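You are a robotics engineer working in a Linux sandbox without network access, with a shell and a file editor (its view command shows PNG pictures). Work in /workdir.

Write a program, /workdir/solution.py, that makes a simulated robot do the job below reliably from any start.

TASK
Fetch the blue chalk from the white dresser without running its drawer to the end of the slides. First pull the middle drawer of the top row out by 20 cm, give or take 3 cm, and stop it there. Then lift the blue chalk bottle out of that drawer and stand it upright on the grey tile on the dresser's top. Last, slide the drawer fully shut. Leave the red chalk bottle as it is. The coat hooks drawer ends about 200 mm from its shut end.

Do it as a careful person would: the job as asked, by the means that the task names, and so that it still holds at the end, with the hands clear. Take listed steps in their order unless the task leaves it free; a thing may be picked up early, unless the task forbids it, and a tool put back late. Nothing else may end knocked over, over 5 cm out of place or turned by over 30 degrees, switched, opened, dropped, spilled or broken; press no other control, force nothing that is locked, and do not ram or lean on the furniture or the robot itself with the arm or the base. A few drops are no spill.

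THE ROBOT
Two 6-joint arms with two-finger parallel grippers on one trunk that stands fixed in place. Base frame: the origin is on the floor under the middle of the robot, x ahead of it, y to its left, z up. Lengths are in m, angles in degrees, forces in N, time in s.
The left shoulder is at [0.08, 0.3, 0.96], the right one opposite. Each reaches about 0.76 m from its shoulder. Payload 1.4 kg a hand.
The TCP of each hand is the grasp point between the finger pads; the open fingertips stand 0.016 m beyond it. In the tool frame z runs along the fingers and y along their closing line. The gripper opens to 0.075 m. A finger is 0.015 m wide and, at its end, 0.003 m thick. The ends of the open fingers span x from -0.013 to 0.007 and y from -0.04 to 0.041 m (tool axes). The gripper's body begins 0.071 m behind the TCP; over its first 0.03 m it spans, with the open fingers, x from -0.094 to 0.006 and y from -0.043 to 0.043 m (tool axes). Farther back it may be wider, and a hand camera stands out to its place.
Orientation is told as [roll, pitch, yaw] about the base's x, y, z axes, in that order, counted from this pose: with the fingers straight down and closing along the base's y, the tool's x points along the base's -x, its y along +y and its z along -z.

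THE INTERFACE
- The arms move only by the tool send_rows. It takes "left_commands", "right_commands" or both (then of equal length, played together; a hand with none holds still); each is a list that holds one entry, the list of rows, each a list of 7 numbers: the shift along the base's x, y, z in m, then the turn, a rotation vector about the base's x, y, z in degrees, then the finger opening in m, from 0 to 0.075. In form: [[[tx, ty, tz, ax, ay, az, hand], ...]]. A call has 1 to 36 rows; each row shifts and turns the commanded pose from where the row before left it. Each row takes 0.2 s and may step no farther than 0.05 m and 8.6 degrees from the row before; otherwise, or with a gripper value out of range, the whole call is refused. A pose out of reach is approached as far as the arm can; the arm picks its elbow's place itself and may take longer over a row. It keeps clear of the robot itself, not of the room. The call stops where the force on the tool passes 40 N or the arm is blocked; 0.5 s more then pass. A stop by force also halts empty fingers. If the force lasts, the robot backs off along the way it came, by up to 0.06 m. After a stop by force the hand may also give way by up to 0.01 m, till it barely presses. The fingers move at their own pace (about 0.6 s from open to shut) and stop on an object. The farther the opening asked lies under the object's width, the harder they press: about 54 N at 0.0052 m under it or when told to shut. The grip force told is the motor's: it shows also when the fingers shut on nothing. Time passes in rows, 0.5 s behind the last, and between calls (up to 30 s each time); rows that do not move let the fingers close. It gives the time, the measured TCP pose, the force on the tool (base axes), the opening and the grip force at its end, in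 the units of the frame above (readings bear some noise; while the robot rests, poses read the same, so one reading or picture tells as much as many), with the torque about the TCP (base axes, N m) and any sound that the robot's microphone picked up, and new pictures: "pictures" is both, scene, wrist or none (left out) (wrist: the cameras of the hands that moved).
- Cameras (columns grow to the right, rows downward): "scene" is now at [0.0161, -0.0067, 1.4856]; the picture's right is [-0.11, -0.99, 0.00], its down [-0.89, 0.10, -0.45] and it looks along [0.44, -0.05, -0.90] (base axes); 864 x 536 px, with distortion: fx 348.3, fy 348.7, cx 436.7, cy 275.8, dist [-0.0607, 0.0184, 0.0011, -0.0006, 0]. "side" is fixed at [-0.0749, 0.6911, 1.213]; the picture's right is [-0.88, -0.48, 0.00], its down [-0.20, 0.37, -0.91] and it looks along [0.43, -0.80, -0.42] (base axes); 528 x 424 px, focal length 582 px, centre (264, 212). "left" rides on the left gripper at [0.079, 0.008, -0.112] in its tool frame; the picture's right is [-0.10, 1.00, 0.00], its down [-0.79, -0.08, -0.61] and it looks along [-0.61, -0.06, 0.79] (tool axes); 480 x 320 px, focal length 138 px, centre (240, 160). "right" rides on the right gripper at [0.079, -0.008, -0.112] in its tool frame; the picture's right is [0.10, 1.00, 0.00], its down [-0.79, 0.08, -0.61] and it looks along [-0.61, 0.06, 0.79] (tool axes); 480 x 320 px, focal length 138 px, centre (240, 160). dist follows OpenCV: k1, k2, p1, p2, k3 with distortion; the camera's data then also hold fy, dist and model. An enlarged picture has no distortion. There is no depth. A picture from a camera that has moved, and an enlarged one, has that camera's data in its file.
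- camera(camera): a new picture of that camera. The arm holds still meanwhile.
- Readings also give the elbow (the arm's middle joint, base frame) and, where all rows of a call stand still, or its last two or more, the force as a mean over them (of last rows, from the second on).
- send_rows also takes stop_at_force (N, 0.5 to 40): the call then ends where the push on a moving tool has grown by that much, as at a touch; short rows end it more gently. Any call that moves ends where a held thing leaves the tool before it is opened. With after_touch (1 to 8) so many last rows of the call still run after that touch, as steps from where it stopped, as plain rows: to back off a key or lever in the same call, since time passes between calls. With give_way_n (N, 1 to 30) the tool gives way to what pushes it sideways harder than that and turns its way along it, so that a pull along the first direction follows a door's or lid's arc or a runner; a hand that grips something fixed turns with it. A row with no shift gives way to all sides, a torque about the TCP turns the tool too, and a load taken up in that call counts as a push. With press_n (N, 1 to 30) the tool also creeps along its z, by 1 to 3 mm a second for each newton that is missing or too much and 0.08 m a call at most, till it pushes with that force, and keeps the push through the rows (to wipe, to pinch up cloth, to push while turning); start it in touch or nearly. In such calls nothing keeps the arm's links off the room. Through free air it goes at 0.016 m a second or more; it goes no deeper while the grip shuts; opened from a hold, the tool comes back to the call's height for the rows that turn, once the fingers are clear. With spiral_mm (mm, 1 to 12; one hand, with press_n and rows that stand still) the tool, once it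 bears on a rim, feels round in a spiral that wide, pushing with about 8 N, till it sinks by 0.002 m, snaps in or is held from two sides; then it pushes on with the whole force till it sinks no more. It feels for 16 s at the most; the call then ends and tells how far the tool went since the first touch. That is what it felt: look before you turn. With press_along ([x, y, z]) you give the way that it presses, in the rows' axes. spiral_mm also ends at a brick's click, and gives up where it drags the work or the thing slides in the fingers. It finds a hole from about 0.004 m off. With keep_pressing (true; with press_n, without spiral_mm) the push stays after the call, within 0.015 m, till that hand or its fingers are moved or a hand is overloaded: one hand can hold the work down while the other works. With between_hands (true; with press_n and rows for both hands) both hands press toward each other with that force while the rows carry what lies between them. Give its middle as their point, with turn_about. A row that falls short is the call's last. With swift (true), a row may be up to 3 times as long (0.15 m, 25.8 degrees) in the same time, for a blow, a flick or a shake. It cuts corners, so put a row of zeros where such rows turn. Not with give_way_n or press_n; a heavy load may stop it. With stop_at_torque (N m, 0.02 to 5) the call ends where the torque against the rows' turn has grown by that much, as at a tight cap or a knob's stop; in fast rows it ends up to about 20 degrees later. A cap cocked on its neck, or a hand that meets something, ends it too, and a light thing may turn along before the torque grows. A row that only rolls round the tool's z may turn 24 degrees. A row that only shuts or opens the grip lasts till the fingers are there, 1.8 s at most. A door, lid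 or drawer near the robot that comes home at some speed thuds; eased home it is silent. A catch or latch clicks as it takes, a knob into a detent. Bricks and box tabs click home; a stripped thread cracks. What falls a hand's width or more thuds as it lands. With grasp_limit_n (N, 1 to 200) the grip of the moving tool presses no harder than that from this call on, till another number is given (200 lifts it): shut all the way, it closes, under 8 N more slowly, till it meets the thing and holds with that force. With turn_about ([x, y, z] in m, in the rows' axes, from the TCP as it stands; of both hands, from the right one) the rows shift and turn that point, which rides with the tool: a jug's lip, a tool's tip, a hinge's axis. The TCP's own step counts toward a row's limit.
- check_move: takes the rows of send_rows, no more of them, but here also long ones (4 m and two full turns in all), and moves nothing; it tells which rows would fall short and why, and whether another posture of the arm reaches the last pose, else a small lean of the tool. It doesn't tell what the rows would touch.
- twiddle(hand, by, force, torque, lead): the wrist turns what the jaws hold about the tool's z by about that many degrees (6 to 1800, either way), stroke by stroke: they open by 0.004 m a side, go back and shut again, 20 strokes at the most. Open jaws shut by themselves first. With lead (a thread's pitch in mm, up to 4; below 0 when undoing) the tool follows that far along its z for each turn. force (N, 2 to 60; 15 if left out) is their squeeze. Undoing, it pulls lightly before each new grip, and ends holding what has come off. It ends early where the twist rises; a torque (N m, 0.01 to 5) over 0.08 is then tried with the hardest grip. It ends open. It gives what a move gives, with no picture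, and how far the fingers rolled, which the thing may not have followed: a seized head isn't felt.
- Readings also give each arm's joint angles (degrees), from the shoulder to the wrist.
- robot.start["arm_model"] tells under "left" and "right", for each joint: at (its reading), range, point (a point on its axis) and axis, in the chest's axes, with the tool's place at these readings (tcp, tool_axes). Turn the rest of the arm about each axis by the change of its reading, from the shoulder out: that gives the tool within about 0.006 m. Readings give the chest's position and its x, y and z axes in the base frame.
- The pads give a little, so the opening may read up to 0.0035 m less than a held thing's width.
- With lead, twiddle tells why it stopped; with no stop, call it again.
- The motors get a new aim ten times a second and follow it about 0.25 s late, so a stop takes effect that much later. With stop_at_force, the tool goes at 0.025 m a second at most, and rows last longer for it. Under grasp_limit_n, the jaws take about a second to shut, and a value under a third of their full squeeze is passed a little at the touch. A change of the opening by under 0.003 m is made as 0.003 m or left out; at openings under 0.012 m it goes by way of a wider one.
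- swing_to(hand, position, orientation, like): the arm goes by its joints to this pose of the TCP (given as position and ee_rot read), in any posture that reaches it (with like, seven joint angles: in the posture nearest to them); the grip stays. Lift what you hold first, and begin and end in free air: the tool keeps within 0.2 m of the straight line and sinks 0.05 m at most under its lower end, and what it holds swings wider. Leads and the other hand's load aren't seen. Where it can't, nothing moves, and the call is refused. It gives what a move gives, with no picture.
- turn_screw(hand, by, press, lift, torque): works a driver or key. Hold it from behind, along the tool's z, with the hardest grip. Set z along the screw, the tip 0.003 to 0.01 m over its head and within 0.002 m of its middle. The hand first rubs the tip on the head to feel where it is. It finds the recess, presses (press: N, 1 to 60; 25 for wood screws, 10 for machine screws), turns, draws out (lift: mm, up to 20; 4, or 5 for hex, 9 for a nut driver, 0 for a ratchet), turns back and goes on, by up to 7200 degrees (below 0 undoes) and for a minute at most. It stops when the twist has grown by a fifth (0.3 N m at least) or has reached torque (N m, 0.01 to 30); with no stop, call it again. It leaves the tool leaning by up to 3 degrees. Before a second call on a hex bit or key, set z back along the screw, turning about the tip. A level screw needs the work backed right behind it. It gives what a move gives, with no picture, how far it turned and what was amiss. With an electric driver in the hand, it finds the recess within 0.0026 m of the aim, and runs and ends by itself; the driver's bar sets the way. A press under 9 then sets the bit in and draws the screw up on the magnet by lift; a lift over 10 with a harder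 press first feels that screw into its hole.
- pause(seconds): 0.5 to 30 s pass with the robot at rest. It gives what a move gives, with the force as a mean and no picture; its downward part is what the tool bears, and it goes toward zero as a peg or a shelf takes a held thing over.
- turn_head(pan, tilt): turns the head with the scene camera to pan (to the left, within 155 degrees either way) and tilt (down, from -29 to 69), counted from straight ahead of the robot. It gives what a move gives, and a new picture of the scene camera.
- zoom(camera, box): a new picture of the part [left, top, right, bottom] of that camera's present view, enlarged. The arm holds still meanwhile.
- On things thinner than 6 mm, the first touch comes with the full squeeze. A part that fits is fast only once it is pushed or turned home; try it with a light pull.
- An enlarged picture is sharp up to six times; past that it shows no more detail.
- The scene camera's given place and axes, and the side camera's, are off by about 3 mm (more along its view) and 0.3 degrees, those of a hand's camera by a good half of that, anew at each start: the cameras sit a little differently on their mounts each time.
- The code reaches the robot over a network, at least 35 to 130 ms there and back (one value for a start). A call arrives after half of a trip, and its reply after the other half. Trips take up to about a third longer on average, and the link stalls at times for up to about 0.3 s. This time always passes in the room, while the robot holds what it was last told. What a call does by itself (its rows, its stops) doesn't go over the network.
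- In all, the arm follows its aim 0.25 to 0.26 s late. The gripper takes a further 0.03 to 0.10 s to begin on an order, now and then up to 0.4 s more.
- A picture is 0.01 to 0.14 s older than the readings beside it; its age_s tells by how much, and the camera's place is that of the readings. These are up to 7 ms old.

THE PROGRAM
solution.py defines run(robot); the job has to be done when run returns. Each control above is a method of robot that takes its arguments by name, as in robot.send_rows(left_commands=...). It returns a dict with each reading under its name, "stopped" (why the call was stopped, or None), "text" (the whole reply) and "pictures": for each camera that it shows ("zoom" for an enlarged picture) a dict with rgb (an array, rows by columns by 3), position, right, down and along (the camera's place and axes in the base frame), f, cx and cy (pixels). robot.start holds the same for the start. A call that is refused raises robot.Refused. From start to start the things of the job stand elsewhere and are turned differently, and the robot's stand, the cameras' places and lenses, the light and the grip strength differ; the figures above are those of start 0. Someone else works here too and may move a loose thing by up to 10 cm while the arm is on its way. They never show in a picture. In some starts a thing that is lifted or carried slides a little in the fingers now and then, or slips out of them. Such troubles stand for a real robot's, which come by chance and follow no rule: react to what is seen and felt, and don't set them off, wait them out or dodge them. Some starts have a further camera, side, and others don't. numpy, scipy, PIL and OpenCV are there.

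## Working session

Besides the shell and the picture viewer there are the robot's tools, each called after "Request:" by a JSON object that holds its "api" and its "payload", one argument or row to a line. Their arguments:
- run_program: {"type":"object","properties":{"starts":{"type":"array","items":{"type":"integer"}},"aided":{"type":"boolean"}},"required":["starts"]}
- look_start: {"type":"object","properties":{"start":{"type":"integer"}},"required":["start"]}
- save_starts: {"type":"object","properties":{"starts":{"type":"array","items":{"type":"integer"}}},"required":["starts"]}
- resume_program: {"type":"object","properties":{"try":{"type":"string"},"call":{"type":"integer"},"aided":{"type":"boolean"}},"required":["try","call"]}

Start 0 reads:
t: 0.0
left_position: [0.3932, 0.2999, 0.8906]
left_ee_rot: [0.5, 1.0, -0.5]
left_force: [0.0, -0.5, 0.9]
left_ft_torque: [-0.01, 0.0, 0.0]
left_width: 0.075
left_grip_force: 0.0
left_joint angles: [0.3, 26.6, 0.0, 92.4, 62.1, 90.5, -0.2]
left_elbow: [0.1981, 0.2991, 1.1958]
right_position: [0.3991, -0.2992, 0.8843]
right_ee_rot: [-0.4, -0.4, 0.5]
right_force: [0.6, -0.3, 0.2]
right_ft_torque: [-0.02, -0.03, 0.01]
right_width: 0.075
right_grip_force: 0.1
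right_joint angles: [0.3, 26.8, 0.0, 93.2, 59.5, 90.4, -0.2]
right_elbow: [0.1991, -0.299, 1.1959]
chest position: [0.0, -0.0, 0.96]
chest axes: [[1.0, 0.0, 0.0], [0.0, 1.0, 0.0], [0.0, 0.0, 1.0]]
head pan, tilt: [-6.1, 63.5]
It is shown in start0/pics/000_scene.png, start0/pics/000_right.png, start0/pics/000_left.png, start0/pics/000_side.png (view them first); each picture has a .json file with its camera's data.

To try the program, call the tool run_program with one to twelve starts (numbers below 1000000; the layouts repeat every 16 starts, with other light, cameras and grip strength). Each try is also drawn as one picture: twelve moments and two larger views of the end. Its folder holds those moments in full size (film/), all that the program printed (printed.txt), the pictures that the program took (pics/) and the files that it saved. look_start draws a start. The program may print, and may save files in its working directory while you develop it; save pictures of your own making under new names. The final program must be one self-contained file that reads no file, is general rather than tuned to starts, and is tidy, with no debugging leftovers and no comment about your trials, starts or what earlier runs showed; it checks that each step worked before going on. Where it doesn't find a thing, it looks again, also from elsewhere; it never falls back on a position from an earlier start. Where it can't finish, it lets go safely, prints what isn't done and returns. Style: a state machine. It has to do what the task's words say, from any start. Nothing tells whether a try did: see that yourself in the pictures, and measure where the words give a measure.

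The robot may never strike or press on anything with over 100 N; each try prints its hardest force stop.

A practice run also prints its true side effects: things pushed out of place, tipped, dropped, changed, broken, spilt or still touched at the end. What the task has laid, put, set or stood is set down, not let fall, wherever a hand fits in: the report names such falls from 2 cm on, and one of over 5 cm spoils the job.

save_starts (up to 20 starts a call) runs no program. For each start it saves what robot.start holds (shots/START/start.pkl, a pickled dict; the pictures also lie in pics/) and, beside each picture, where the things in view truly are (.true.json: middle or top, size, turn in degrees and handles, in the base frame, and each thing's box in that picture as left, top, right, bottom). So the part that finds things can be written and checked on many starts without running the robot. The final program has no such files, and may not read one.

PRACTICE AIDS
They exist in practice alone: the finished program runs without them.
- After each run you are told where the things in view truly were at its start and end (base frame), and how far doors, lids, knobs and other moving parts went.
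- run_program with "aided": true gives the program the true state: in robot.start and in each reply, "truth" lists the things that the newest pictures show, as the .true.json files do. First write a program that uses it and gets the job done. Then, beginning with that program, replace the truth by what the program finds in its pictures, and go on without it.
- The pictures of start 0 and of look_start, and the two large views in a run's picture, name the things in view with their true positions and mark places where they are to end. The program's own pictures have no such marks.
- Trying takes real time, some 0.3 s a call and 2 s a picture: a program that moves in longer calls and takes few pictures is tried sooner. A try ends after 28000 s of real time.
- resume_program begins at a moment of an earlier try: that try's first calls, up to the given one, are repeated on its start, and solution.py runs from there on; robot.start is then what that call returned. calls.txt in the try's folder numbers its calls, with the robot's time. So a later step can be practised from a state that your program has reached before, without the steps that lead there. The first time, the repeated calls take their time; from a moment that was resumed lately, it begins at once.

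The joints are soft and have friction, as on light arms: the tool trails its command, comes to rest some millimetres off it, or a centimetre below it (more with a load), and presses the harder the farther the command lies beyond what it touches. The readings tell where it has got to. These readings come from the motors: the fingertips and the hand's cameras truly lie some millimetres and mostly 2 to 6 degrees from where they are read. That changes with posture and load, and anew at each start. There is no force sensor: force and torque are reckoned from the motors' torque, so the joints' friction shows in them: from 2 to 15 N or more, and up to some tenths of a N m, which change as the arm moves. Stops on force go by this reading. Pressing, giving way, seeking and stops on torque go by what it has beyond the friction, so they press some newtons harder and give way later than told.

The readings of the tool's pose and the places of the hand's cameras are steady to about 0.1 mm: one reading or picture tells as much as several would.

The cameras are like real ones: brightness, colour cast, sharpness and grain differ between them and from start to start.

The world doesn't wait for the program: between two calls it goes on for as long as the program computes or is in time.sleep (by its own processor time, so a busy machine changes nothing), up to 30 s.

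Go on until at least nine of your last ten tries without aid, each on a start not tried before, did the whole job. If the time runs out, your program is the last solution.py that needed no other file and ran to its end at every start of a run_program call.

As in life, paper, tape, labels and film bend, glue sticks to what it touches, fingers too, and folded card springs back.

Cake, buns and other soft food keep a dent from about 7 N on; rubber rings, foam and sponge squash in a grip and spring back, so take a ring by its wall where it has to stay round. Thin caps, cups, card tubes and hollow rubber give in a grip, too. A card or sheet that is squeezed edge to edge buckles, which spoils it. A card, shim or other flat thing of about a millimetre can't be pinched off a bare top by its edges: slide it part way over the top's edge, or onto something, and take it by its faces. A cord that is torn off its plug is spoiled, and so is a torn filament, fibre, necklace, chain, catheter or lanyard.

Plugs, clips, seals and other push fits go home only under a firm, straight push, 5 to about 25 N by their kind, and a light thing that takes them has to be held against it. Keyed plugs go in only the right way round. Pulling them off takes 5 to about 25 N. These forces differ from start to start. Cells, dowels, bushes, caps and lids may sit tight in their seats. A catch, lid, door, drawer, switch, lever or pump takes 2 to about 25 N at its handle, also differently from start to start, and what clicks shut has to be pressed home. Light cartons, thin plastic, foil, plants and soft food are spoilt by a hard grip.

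```bash
cd /workdir; ls -laR . | head -50; cat start0/pics/*.json; nproc; python3 -V; pip list 2>/dev/null
```

```text
.:
total 16
drwxr-xr-x  4 agent agent 4096 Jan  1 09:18 .
drwxr-xr-x 22 root  root  4096 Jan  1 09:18 ..
drwxr-xr-x  2 agent agent 4096 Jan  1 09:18 pics
drwxr-xr-x  3 agent agent 4096 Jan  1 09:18 start0

./pics:
total 8
drwxr-xr-x 2 agent agent 4096 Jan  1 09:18 .
drwxr-xr-x 4 agent agent 4096 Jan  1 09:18 ..

./start0:
total 12
drwxr-xr-x 3 agent agent 4096 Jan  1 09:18 .
drwxr-xr-x 4 agent agent 4096 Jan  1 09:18 ..
drwxr-xr-x 2 agent agent 4096 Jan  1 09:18 pics

./start0/pics:
total 1316
drwxr-xr-x 2 agent agent   4096 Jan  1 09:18 .
drwxr-xr-x 3 agent agent   4096 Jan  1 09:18 ..
-rw-r--r-- 1 agent agent    198 Jan  1  1970 000_left.json
-rw-r--r-- 1 agent agent 247111 Jan  1  1970 000_left.png
-rw-r--r-- 1 agent agent    197 Jan  1  1970 000_right.json
-rw-r--r-- 1 agent agent 189806 Jan  1  1970 000_right.png
-rw-r--r-- 1 agent agent    277 Jan  1  1970 000_scene.json
-rw-r--r-- 1 agent agent 572497 Jan  1  1970 000_scene.png
-rw-r--r-- 1 agent agent    197 Jan  1  1970 000_side.json
-rw-r--r-- 1 agent agent 306869 Jan  1  1970 000_side.png
{"position": [0.3152, 0.3068, 1.0062], "right": [0.1055, 0.9944, 0.0053], "down": [0.7967, -0.0876, 0.598], "along": [0.5951, -0.0588, -0.8015], "f": 138.5, "cx": 240.0, "cy": 160.0, "age_s": 0.048}{"position": [0.32, -0.3063, 0.9972], "right": [-0.1061, 0.9943, -0.0098], "down": [0.7812, 0.0894, 0.6179], "along": [0.6153, 0.0579, -0.7862], "f": 138.5, "cx": 240.0, "cy": 160.0, "age_s": 0.02}{"position": [0.0161, -0.0067, 1.4856], "right": [-0.1063, -0.9943, 0.0], "down": [-0.8899, 0.0951, -0.446], "along": [0.4435, -0.0474, -0.895], "f": 348.3, "cx": 436.7, "cy": 275.8, "fy": 348.7, "dist": [-0.0607, 0.0184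, 0.0011, -0.0006, 0], "model": "radial", "age_s": 0.032}{"position": [-0.0749, 0.6911, 1.213], "right": [-0.8777, -0.4791, 0.0], "down": [-0.201, 0.3682, -0.9078], "along": [0.435, -0.7968, -0.4194], "f": 582.5, "cx": 264.0, "cy": 212.0, "age_s": 0.034}2
Python 3.13.15
```

View /workdir/start0/pics/000_scene.png

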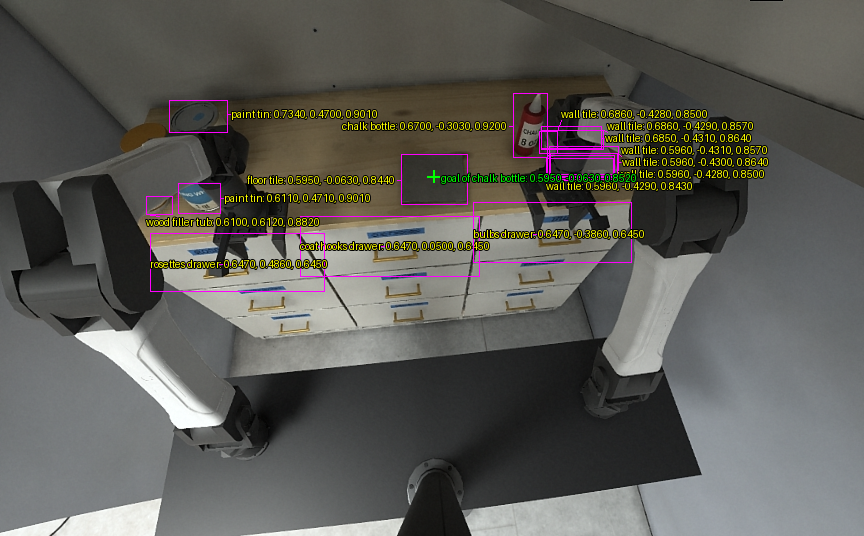

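View /workdir/start0/pics/000_right.png

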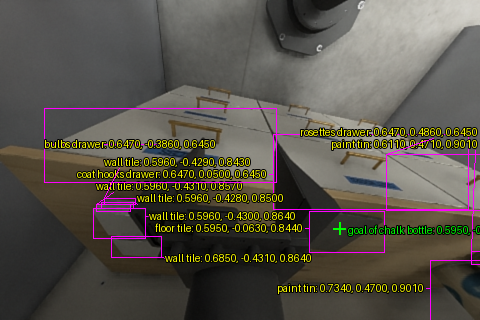

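View /workdir/start0/pics/000_left.png

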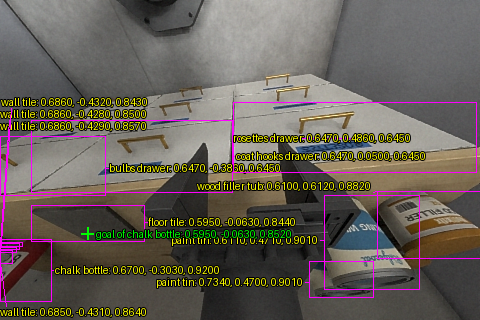

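View /workdir/start0/pics/000_side.png

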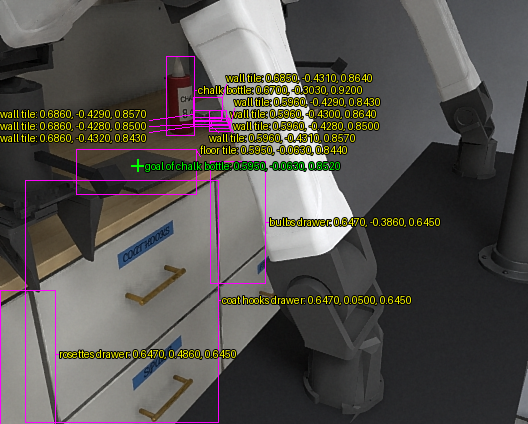

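Request:
{"api": "save_starts", "payload": {
  "starts": [0,1,2,3,4,5,6,7,8,9,10,11,12,13,14,15]
}}

```text
shots/0: start.pkl, pics/000_scene.true.json, pics/000_right.true.json, pics/000_left.true.json, pics/000_side.true.json
shots/1: start.pkl, pics/000_scene.true.json, pics/000_right.true.json, pics/000_left.true.json, pics/000_side.true.json
shots/2: start.pkl, pics/000_scene.true.json, pics/000_right.true.json, pics/000_left.true.json, pics/000_side.true.json
shots/3: start.pkl, pics/000_scene.true.json, pics/000_right.true.json, pics/000_left.true.json, pics/000_side.true.json
shots/4: start.pkl, pics/000_scene.true.json, pics/000_right.true.json, pics/000_left.true.json, pics/000_side.true.json
shots/5: start.pkl, pics/000_scene.true.json, pics/000_right.true.json, pics/000_left.true.json, pics/000_side.true.json
shots/6: start.pkl, pics/000_scene.true.json, pics/000_right.true.json, pics/000_left.true.json, pics/000_side.true.json
shots/7: start.pkl, pics/000_scene.true.json, pics/000_right.true.json, pics/000_left.true.json
shots/8: start.pkl, pics/000_scene.true.json, pics/000_right.true.json, pics/000_left.true.json, pics/000_side.true.json
shots/9: start.pkl, pics/000_scene.true.json, pics/000_right.true.json, pics/000_left.true.json, pics/000_side.true.json
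shots/10: start.pkl, pics/000_scene.true.json, pics/000_right.true.json, pics/000_left.true.json, pics/000_side.true.json
shots/11: start.pkl, pics/000_scene.true.json, pics/000_right.true.json, pics/000_left.true.json, pics/000_side.true.json
shots/12: start.pkl, pics/000_scene.true.json, pics/000_right.true.json, pics/000_left.true.json, pics/000_side.true.json
shots/13: start.pkl, pics/000_scene.true.json, pics/000_right.true.json, pics/000_left.true.json
shots/14: start.pkl, pics/000_scene.true.json, pics/000_right.true.json, pics/000_left.true.json, pics/000_side.true.json
shots/15: start.pkl, pics/000_scene.true.json, pics/000_right.true.json, pics/000_left.true.json, pics/000_side.true.json
```

```bash
cd /workdir; ls shots/0/pics; cat shots/0/pics/000_scene.true.json; echo; python3 -c "
import pickle
d=pickle.load(open('shots/0/start.pkl','rb'))
for k,v in d.items():
    if k=='pictures':
        for c,p in v.items(): print(c,{a:(b if a!='rgb' else b.shape) for a,b in p.items()})
    else: print(k,':',v)
"
```

```text
000_left.json
000_left.png
000_left.true.json
000_right.json
000_right.png
000_right.true.json
000_scene.json
000_scene.png
000_scene.true.json
000_side.json
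000_side.png
000_side.true.json
{"time_s": 0.0, "things": [{"name": "coat hooks drawer", "centre": [0.647, 0.05, 0.645], "handles": [[0.462, 0.05, 0.703]], "moves": "slides", "axis": [-1.0, 0.0, 0.0], "now": 0.0, "shut_open": [0.0, 0.32], "box": [300, 216, 479, 276]}, {"name": "floor tile", "centre": [0.595, -0.063, 0.844], "size": [0.15, 0.15, 0.009], "yaw": -4.0, "tilt": 0, "foot_top_z": [0.84, 0.849], "box": [401, 154, 467, 204]}, {"name": "wall tile", "centre": [0.596, -0.43, 0.864], "size": [0.15, 0.075, 0.007], "yaw": -91.0, "tilt": 0, "foot_top_z": [0.861, 0.868], "box": [549, 146, 618, 174]}, {"name": "wall tile", "centre": [0.596, -0.428, 0.85], "size": [0.15, 0.075, 0.007], "yaw": -89.0, "tilt": 0, "foot_top_z": [0.847, 0.854], "box": [547, 155, 614, 177]}, {"name": "wall tile", "centre": [0.596, -0.431, 0.857], "size": [0.15, 0.075, 0.007], "yaw": -91.0, "tilt": 0, "foot_top_z": [0.854, 0.861], "box": [550, 153, 617, 176]}, {"name": "wall tile", "centre": [0.596, -0.429, 0.843], "size": [0.15, 0.075, 0.007], "yaw": -90.0, "tilt": 0, "foot_top_z": [0.84, 0.847], "box": [546, 158, 613, 179]}, {"name": "chalk bottle", "centre": [0.67, -0.303, 0.92], "size": [0.051, 0.051, 0.16], "yaw": -90.0, "tilt": 0, "foot_top_z": [0.84, 1.0], "box": [513, 93, 547, 157]}, {"name": "paint tin", "centre": [0.611, 0.471, 0.901], "size": [0.106, 0.106, 0.122], "yaw": -92.0, "tilt": 0, "foot_top_z": [0.84, 0.962], "box": [178, 183, 220, 213]}, {"name": "wall tile", "centre": [0.685, -0.431, 0.864], "size": [0.15, 0.075, 0.007], "yaw": -89.0, "tilt": 0, "foot_top_z": [0.861, 0.868], "box": [541, 126, 601, 148]}, {"name": "wall tile", "centre": [0.686, -0.429, 0.857], "size": [0.15, 0.075, 0.007], "yaw": -94.0, "tilt": 0, "foot_top_z": [0.854, 0.861], "box": [541, 130, 603, 149]}, {"name":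 "wall tile", "centre": [0.686, -0.428, 0.85], "size": [0.15, 0.075, 0.007], "yaw": -87.0, "tilt": 0, "foot_top_z": [0.847, 0.854], "box": [539, 131, 557, 153]}, {"name": "wall tile", "centre": [0.686, -0.432, 0.843], "size": [0.15, 0.075, 0.007], "yaw": -94.0, "tilt": 0, "foot_top_z": [0.84, 0.847]}, {"name": "bulbs drawer", "centre": [0.647, -0.386, 0.645], "handles": [[0.462, -0.386, 0.703]], "moves": "slides", "axis": [-1.0, 0.0, 0.0], "now": 0.0, "shut_open": [0.0, 0.32], "box": [473, 202, 631, 262]}, {"name": "wood filler tub", "centre": [0.61, 0.612, 0.882], "size": [0.104, 0.104, 0.084], "yaw": -88.0, "tilt": 0, "foot_top_z": [0.84, 0.924], "box": [146, 196, 172, 214]}, {"name": "paint tin", "centre": [0.734, 0.47, 0.901], "size": [0.106, 0.106, 0.122], "yaw": -86.0, "tilt": 0, "foot_top_z": [0.84, 0.962], "box": [169, 100, 227, 132]}, {"name": "rosettes drawer", "centre": [0.647, 0.486, 0.645], "handles": [[0.462, 0.486, 0.703]], "moves": "slides", "axis": [-1.0, 0.0, 0.0], "now": 0.0, "shut_open": [0.0, 0.32], "box": [150, 233, 324, 291]}]}
stopped : None
text : t: 0.0
left_position: [0.3932, 0.2999, 0.8906]
left_ee_rot: [0.5, 1.0, -0.5]
left_force: [0.0, -0.5, 0.9]
left_ft_torque: [-0.01, 0.0, 0.0]
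left_width: 0.075
left_grip_force: 0.0
left_joint angles: [0.3, 26.6, 0.0, 92.4, 62.1, 90.5, -0.2]
left_elbow: [0.1981, 0.2991, 1.1958]
right_position: [0.3991, -0.2992, 0.8843]
right_ee_rot: [-0.4, -0.4, 0.5]
right_force: [0.6, -0.3, 0.2]
right_ft_torque: [-0.02, -0.03, 0.01]
right_width: 0.075
right_grip_force: 0.1
right_joint angles: [0.3, 26.8, 0.0, 93.2, 59.5, 90.4, -0.2]
right_elbow: [0.1991, -0.299, 1.1959]
chest position: [0.0, -0.0, 0.96]
chest axes: [[1.0, 0.0, 0.0], [0.0, 1.0, 0.0], [0.0, 0.0, 1.0]]
head pan, tilt: [-6.1, 63.5]
t : 0.0
left_position : [0.3932, 0.2999, 0.8906]
left_ee_rot : [0.5, 1.0, -0.5]
left_force : [0.0, -0.5, 0.9]
left_ft_torque : [-0.01, 0.0, 0.0]
left_width : 0.075
left_grip_force : 0.0
left_joint angles : [0.3, 26.6, 0.0, 92.4, 62.1, 90.5, -0.2]
left_elbow : [0.1981, 0.2991, 1.1958]
right_position : [0.3991, -0.2992, 0.8843]
right_ee_rot : [-0.4, -0.4, 0.5]
right_force : [0.6, -0.3, 0.2]
right_ft_torque : [-0.02, -0.03, 0.01]
right_width : 0.075
right_grip_force : 0.1
right_joint angles : [0.3, 26.8, 0.0, 93.2, 59.5, 90.4, -0.2]
right_elbow : [0.1991, -0.299, 1.1959]
chest position : [0.0, -0.0, 0.96]
chest axes : [[1.0, 0.0, 0.0], [0.0, 1.0, 0.0], [0.0, 0.0, 1.0]]
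head pan, tilt : [-6.1, 63.5]
scene {'position': array([ 0.0161, -0.0067,  1.4856]), 'right': array([-0.1063, -0.9943,  0.    ]), 'down': array([-0.8899,  0.0951, -0.446 ]), 'along': array([ 0.4435, -0.0474, -0.895 ]), 'f': 348.3, 'cx': 436.7, 'cy': 275.8, 'fy': 348.7, 'dist': array([-0.0607,  0.0184,  0.0011, -0.0006,  0.    ]), 'model': 'radial', 'age_s': 0.032, 'rgb': (536, 864, 3)}
right {'position': array([ 0.32  , -0.3063,  0.9972]), 'right': array([-0.1061,  0.9943, -0.0098]), 'down': array([0.7812, 0.0894, 0.6179]), 'along': array([ 0.6153,  0.0579, -0.7862]), 'f': 138.5, 'cx': 240.0, 'cy': 160.0, 'age_s': 0.02, 'rgb': (320, 480, 3)}
left {'position': array([0.3152, 0.3068, 1.0062]), 'right': array([0.1055, 0.9944, 0.0053]), 'down': array([ 0.7967, -0.0876,  0.598 ]), 'along': array([ 0.5951, -0.0588, -0.8015]), 'f': 138.5, 'cx': 240.0, 'cy': 160.0, 'age_s': 0.048, 'rgb': (320, 480, 3)}
side {'position': array([-0.0749,  0.6911,  1.213 ]), 'right': array([-0.8777, -0.4791,  0.    ]), 'down': array([-0.201 ,  0.3682, -0.9078]), 'along': array([ 0.435 , -0.7968, -0.4194]), 'f': 582.5, 'cx': 264.0, 'cy': 212.0, 'age_s': 0.034, 'rgb': (424, 528, 3)}
arm_model : {'left': {'at': [0.26, 26.57, 0.0, 92.38, 62.06, 90.47, -0.2], 'range': [[-148.0, 173.0], [-88.0, 118.0], [0.0, 0.0], [2.0, 175.0], [-88.0, 88.0], [2.0, 178.0], [-118.0, 118.0]], 'point': [[0.06, 0.3, -0.0409], [0.08, 0.2999, 0.0], [0.08, 0.2999, 0.0], [0.1981, 0.2993, 0.2361], [0.4415, 0.2982, 0.17], [0.4797, 0.2981, 0.0953], [0.4396, 0.2985, 0.0607]], 'axis': [[0.0, 0.0, -1.0], [0.0046, 1.0, 0.0], [0.0, 0.0, 0.0], [0.0046, 1.0, 0.0], [0.0046, 1.0, 0.0], [0.9998, -0.0046, -0.0177], [0.0177, -0.0083, 0.9998]], 'slides': [False, False, False, False, False, False, False], 'tcp': [0.3933, 0.3, -0.0695], 'tool_axes':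 [[-0.9998, 0.0081, 0.0177], [0.0082, 0.9999, 0.0082], [-0.0177, 0.0083, -0.9998]]}, 'right': {'at': [0.34, 26.8, 0.0, 93.22, 59.54, 90.44, -0.16], 'range': [[-148.0, 173.0], [-88.0, 118.0], [0.0, 0.0], [2.0, 175.0], [-88.0, 88.0], [2.0, 178.0], [-118.0, 118.0]], 'point': [[0.06, -0.3, -0.0409], [0.08, -0.2999, 0.0], [0.08, -0.2999, 0.0], [0.199, -0.2992, 0.2356], [0.4412, -0.2977, 0.165], [0.4812, -0.2975, 0.0913], [0.442, -0.298, 0.0557]], 'axis': [[0.0, 0.0, 1.0], [-0.0059, 1.0, 0.0], [0.0, 0.0, 0.0], [-0.0059, 1.0, 0.0], [-0.0059, 1.0, 0.0], [-1.0, -0.0059, -0.0077], [0.0077, -0.0076, -0.9999]], 'slides': [False, False, False, False, False, False, False], 'tcp': [0.399, -0.2994, -0.0756], 'tool_axes': [[-0.9999, -0.0087, -0.0077], [-0.0087, 0.9999, -0.0077], [0.0077, -0.0076, -0.9999]]}}
```

```bash
cd /workdir; mkdir -p dev; python3 -c "
import pickle,cv2,numpy as np
for g in range(4):
    ims=[]
    for s in range(4*g,4*g+4):
        d=pickle.load(open(f'shots/{s}/start.pkl','rb'))
        im=d['pictures']['scene']['rgb'][:,:,::-1].copy()
        print(s,im.shape)
        im=cv2.resize(im,(864,536))
        cv2.putText(im,str(s),(10,30),0,1,(0,255,255),2)
        ims.append(im)
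    cv2.imwrite(f'dev/m{g}.png',np.vstack([np.hstack(ims[:2]),np.hstack(ims[2:])]))
"
```

```text
0 (536, 864, 3)
1 (536, 864, 3)
2 (536, 864, 3)
3 (536, 864, 3)
4 (536, 864, 3)
5 (536, 864, 3)
6 (536, 864, 3)
7 (536, 864, 3)
8 (536, 864, 3)
9 (536, 864, 3)
10 (536, 864, 3)
11 (536, 864, 3)
12 (536, 864, 3)
13 (536, 864, 3)
14 (536, 864, 3)
15 (536, 864, 3)
```

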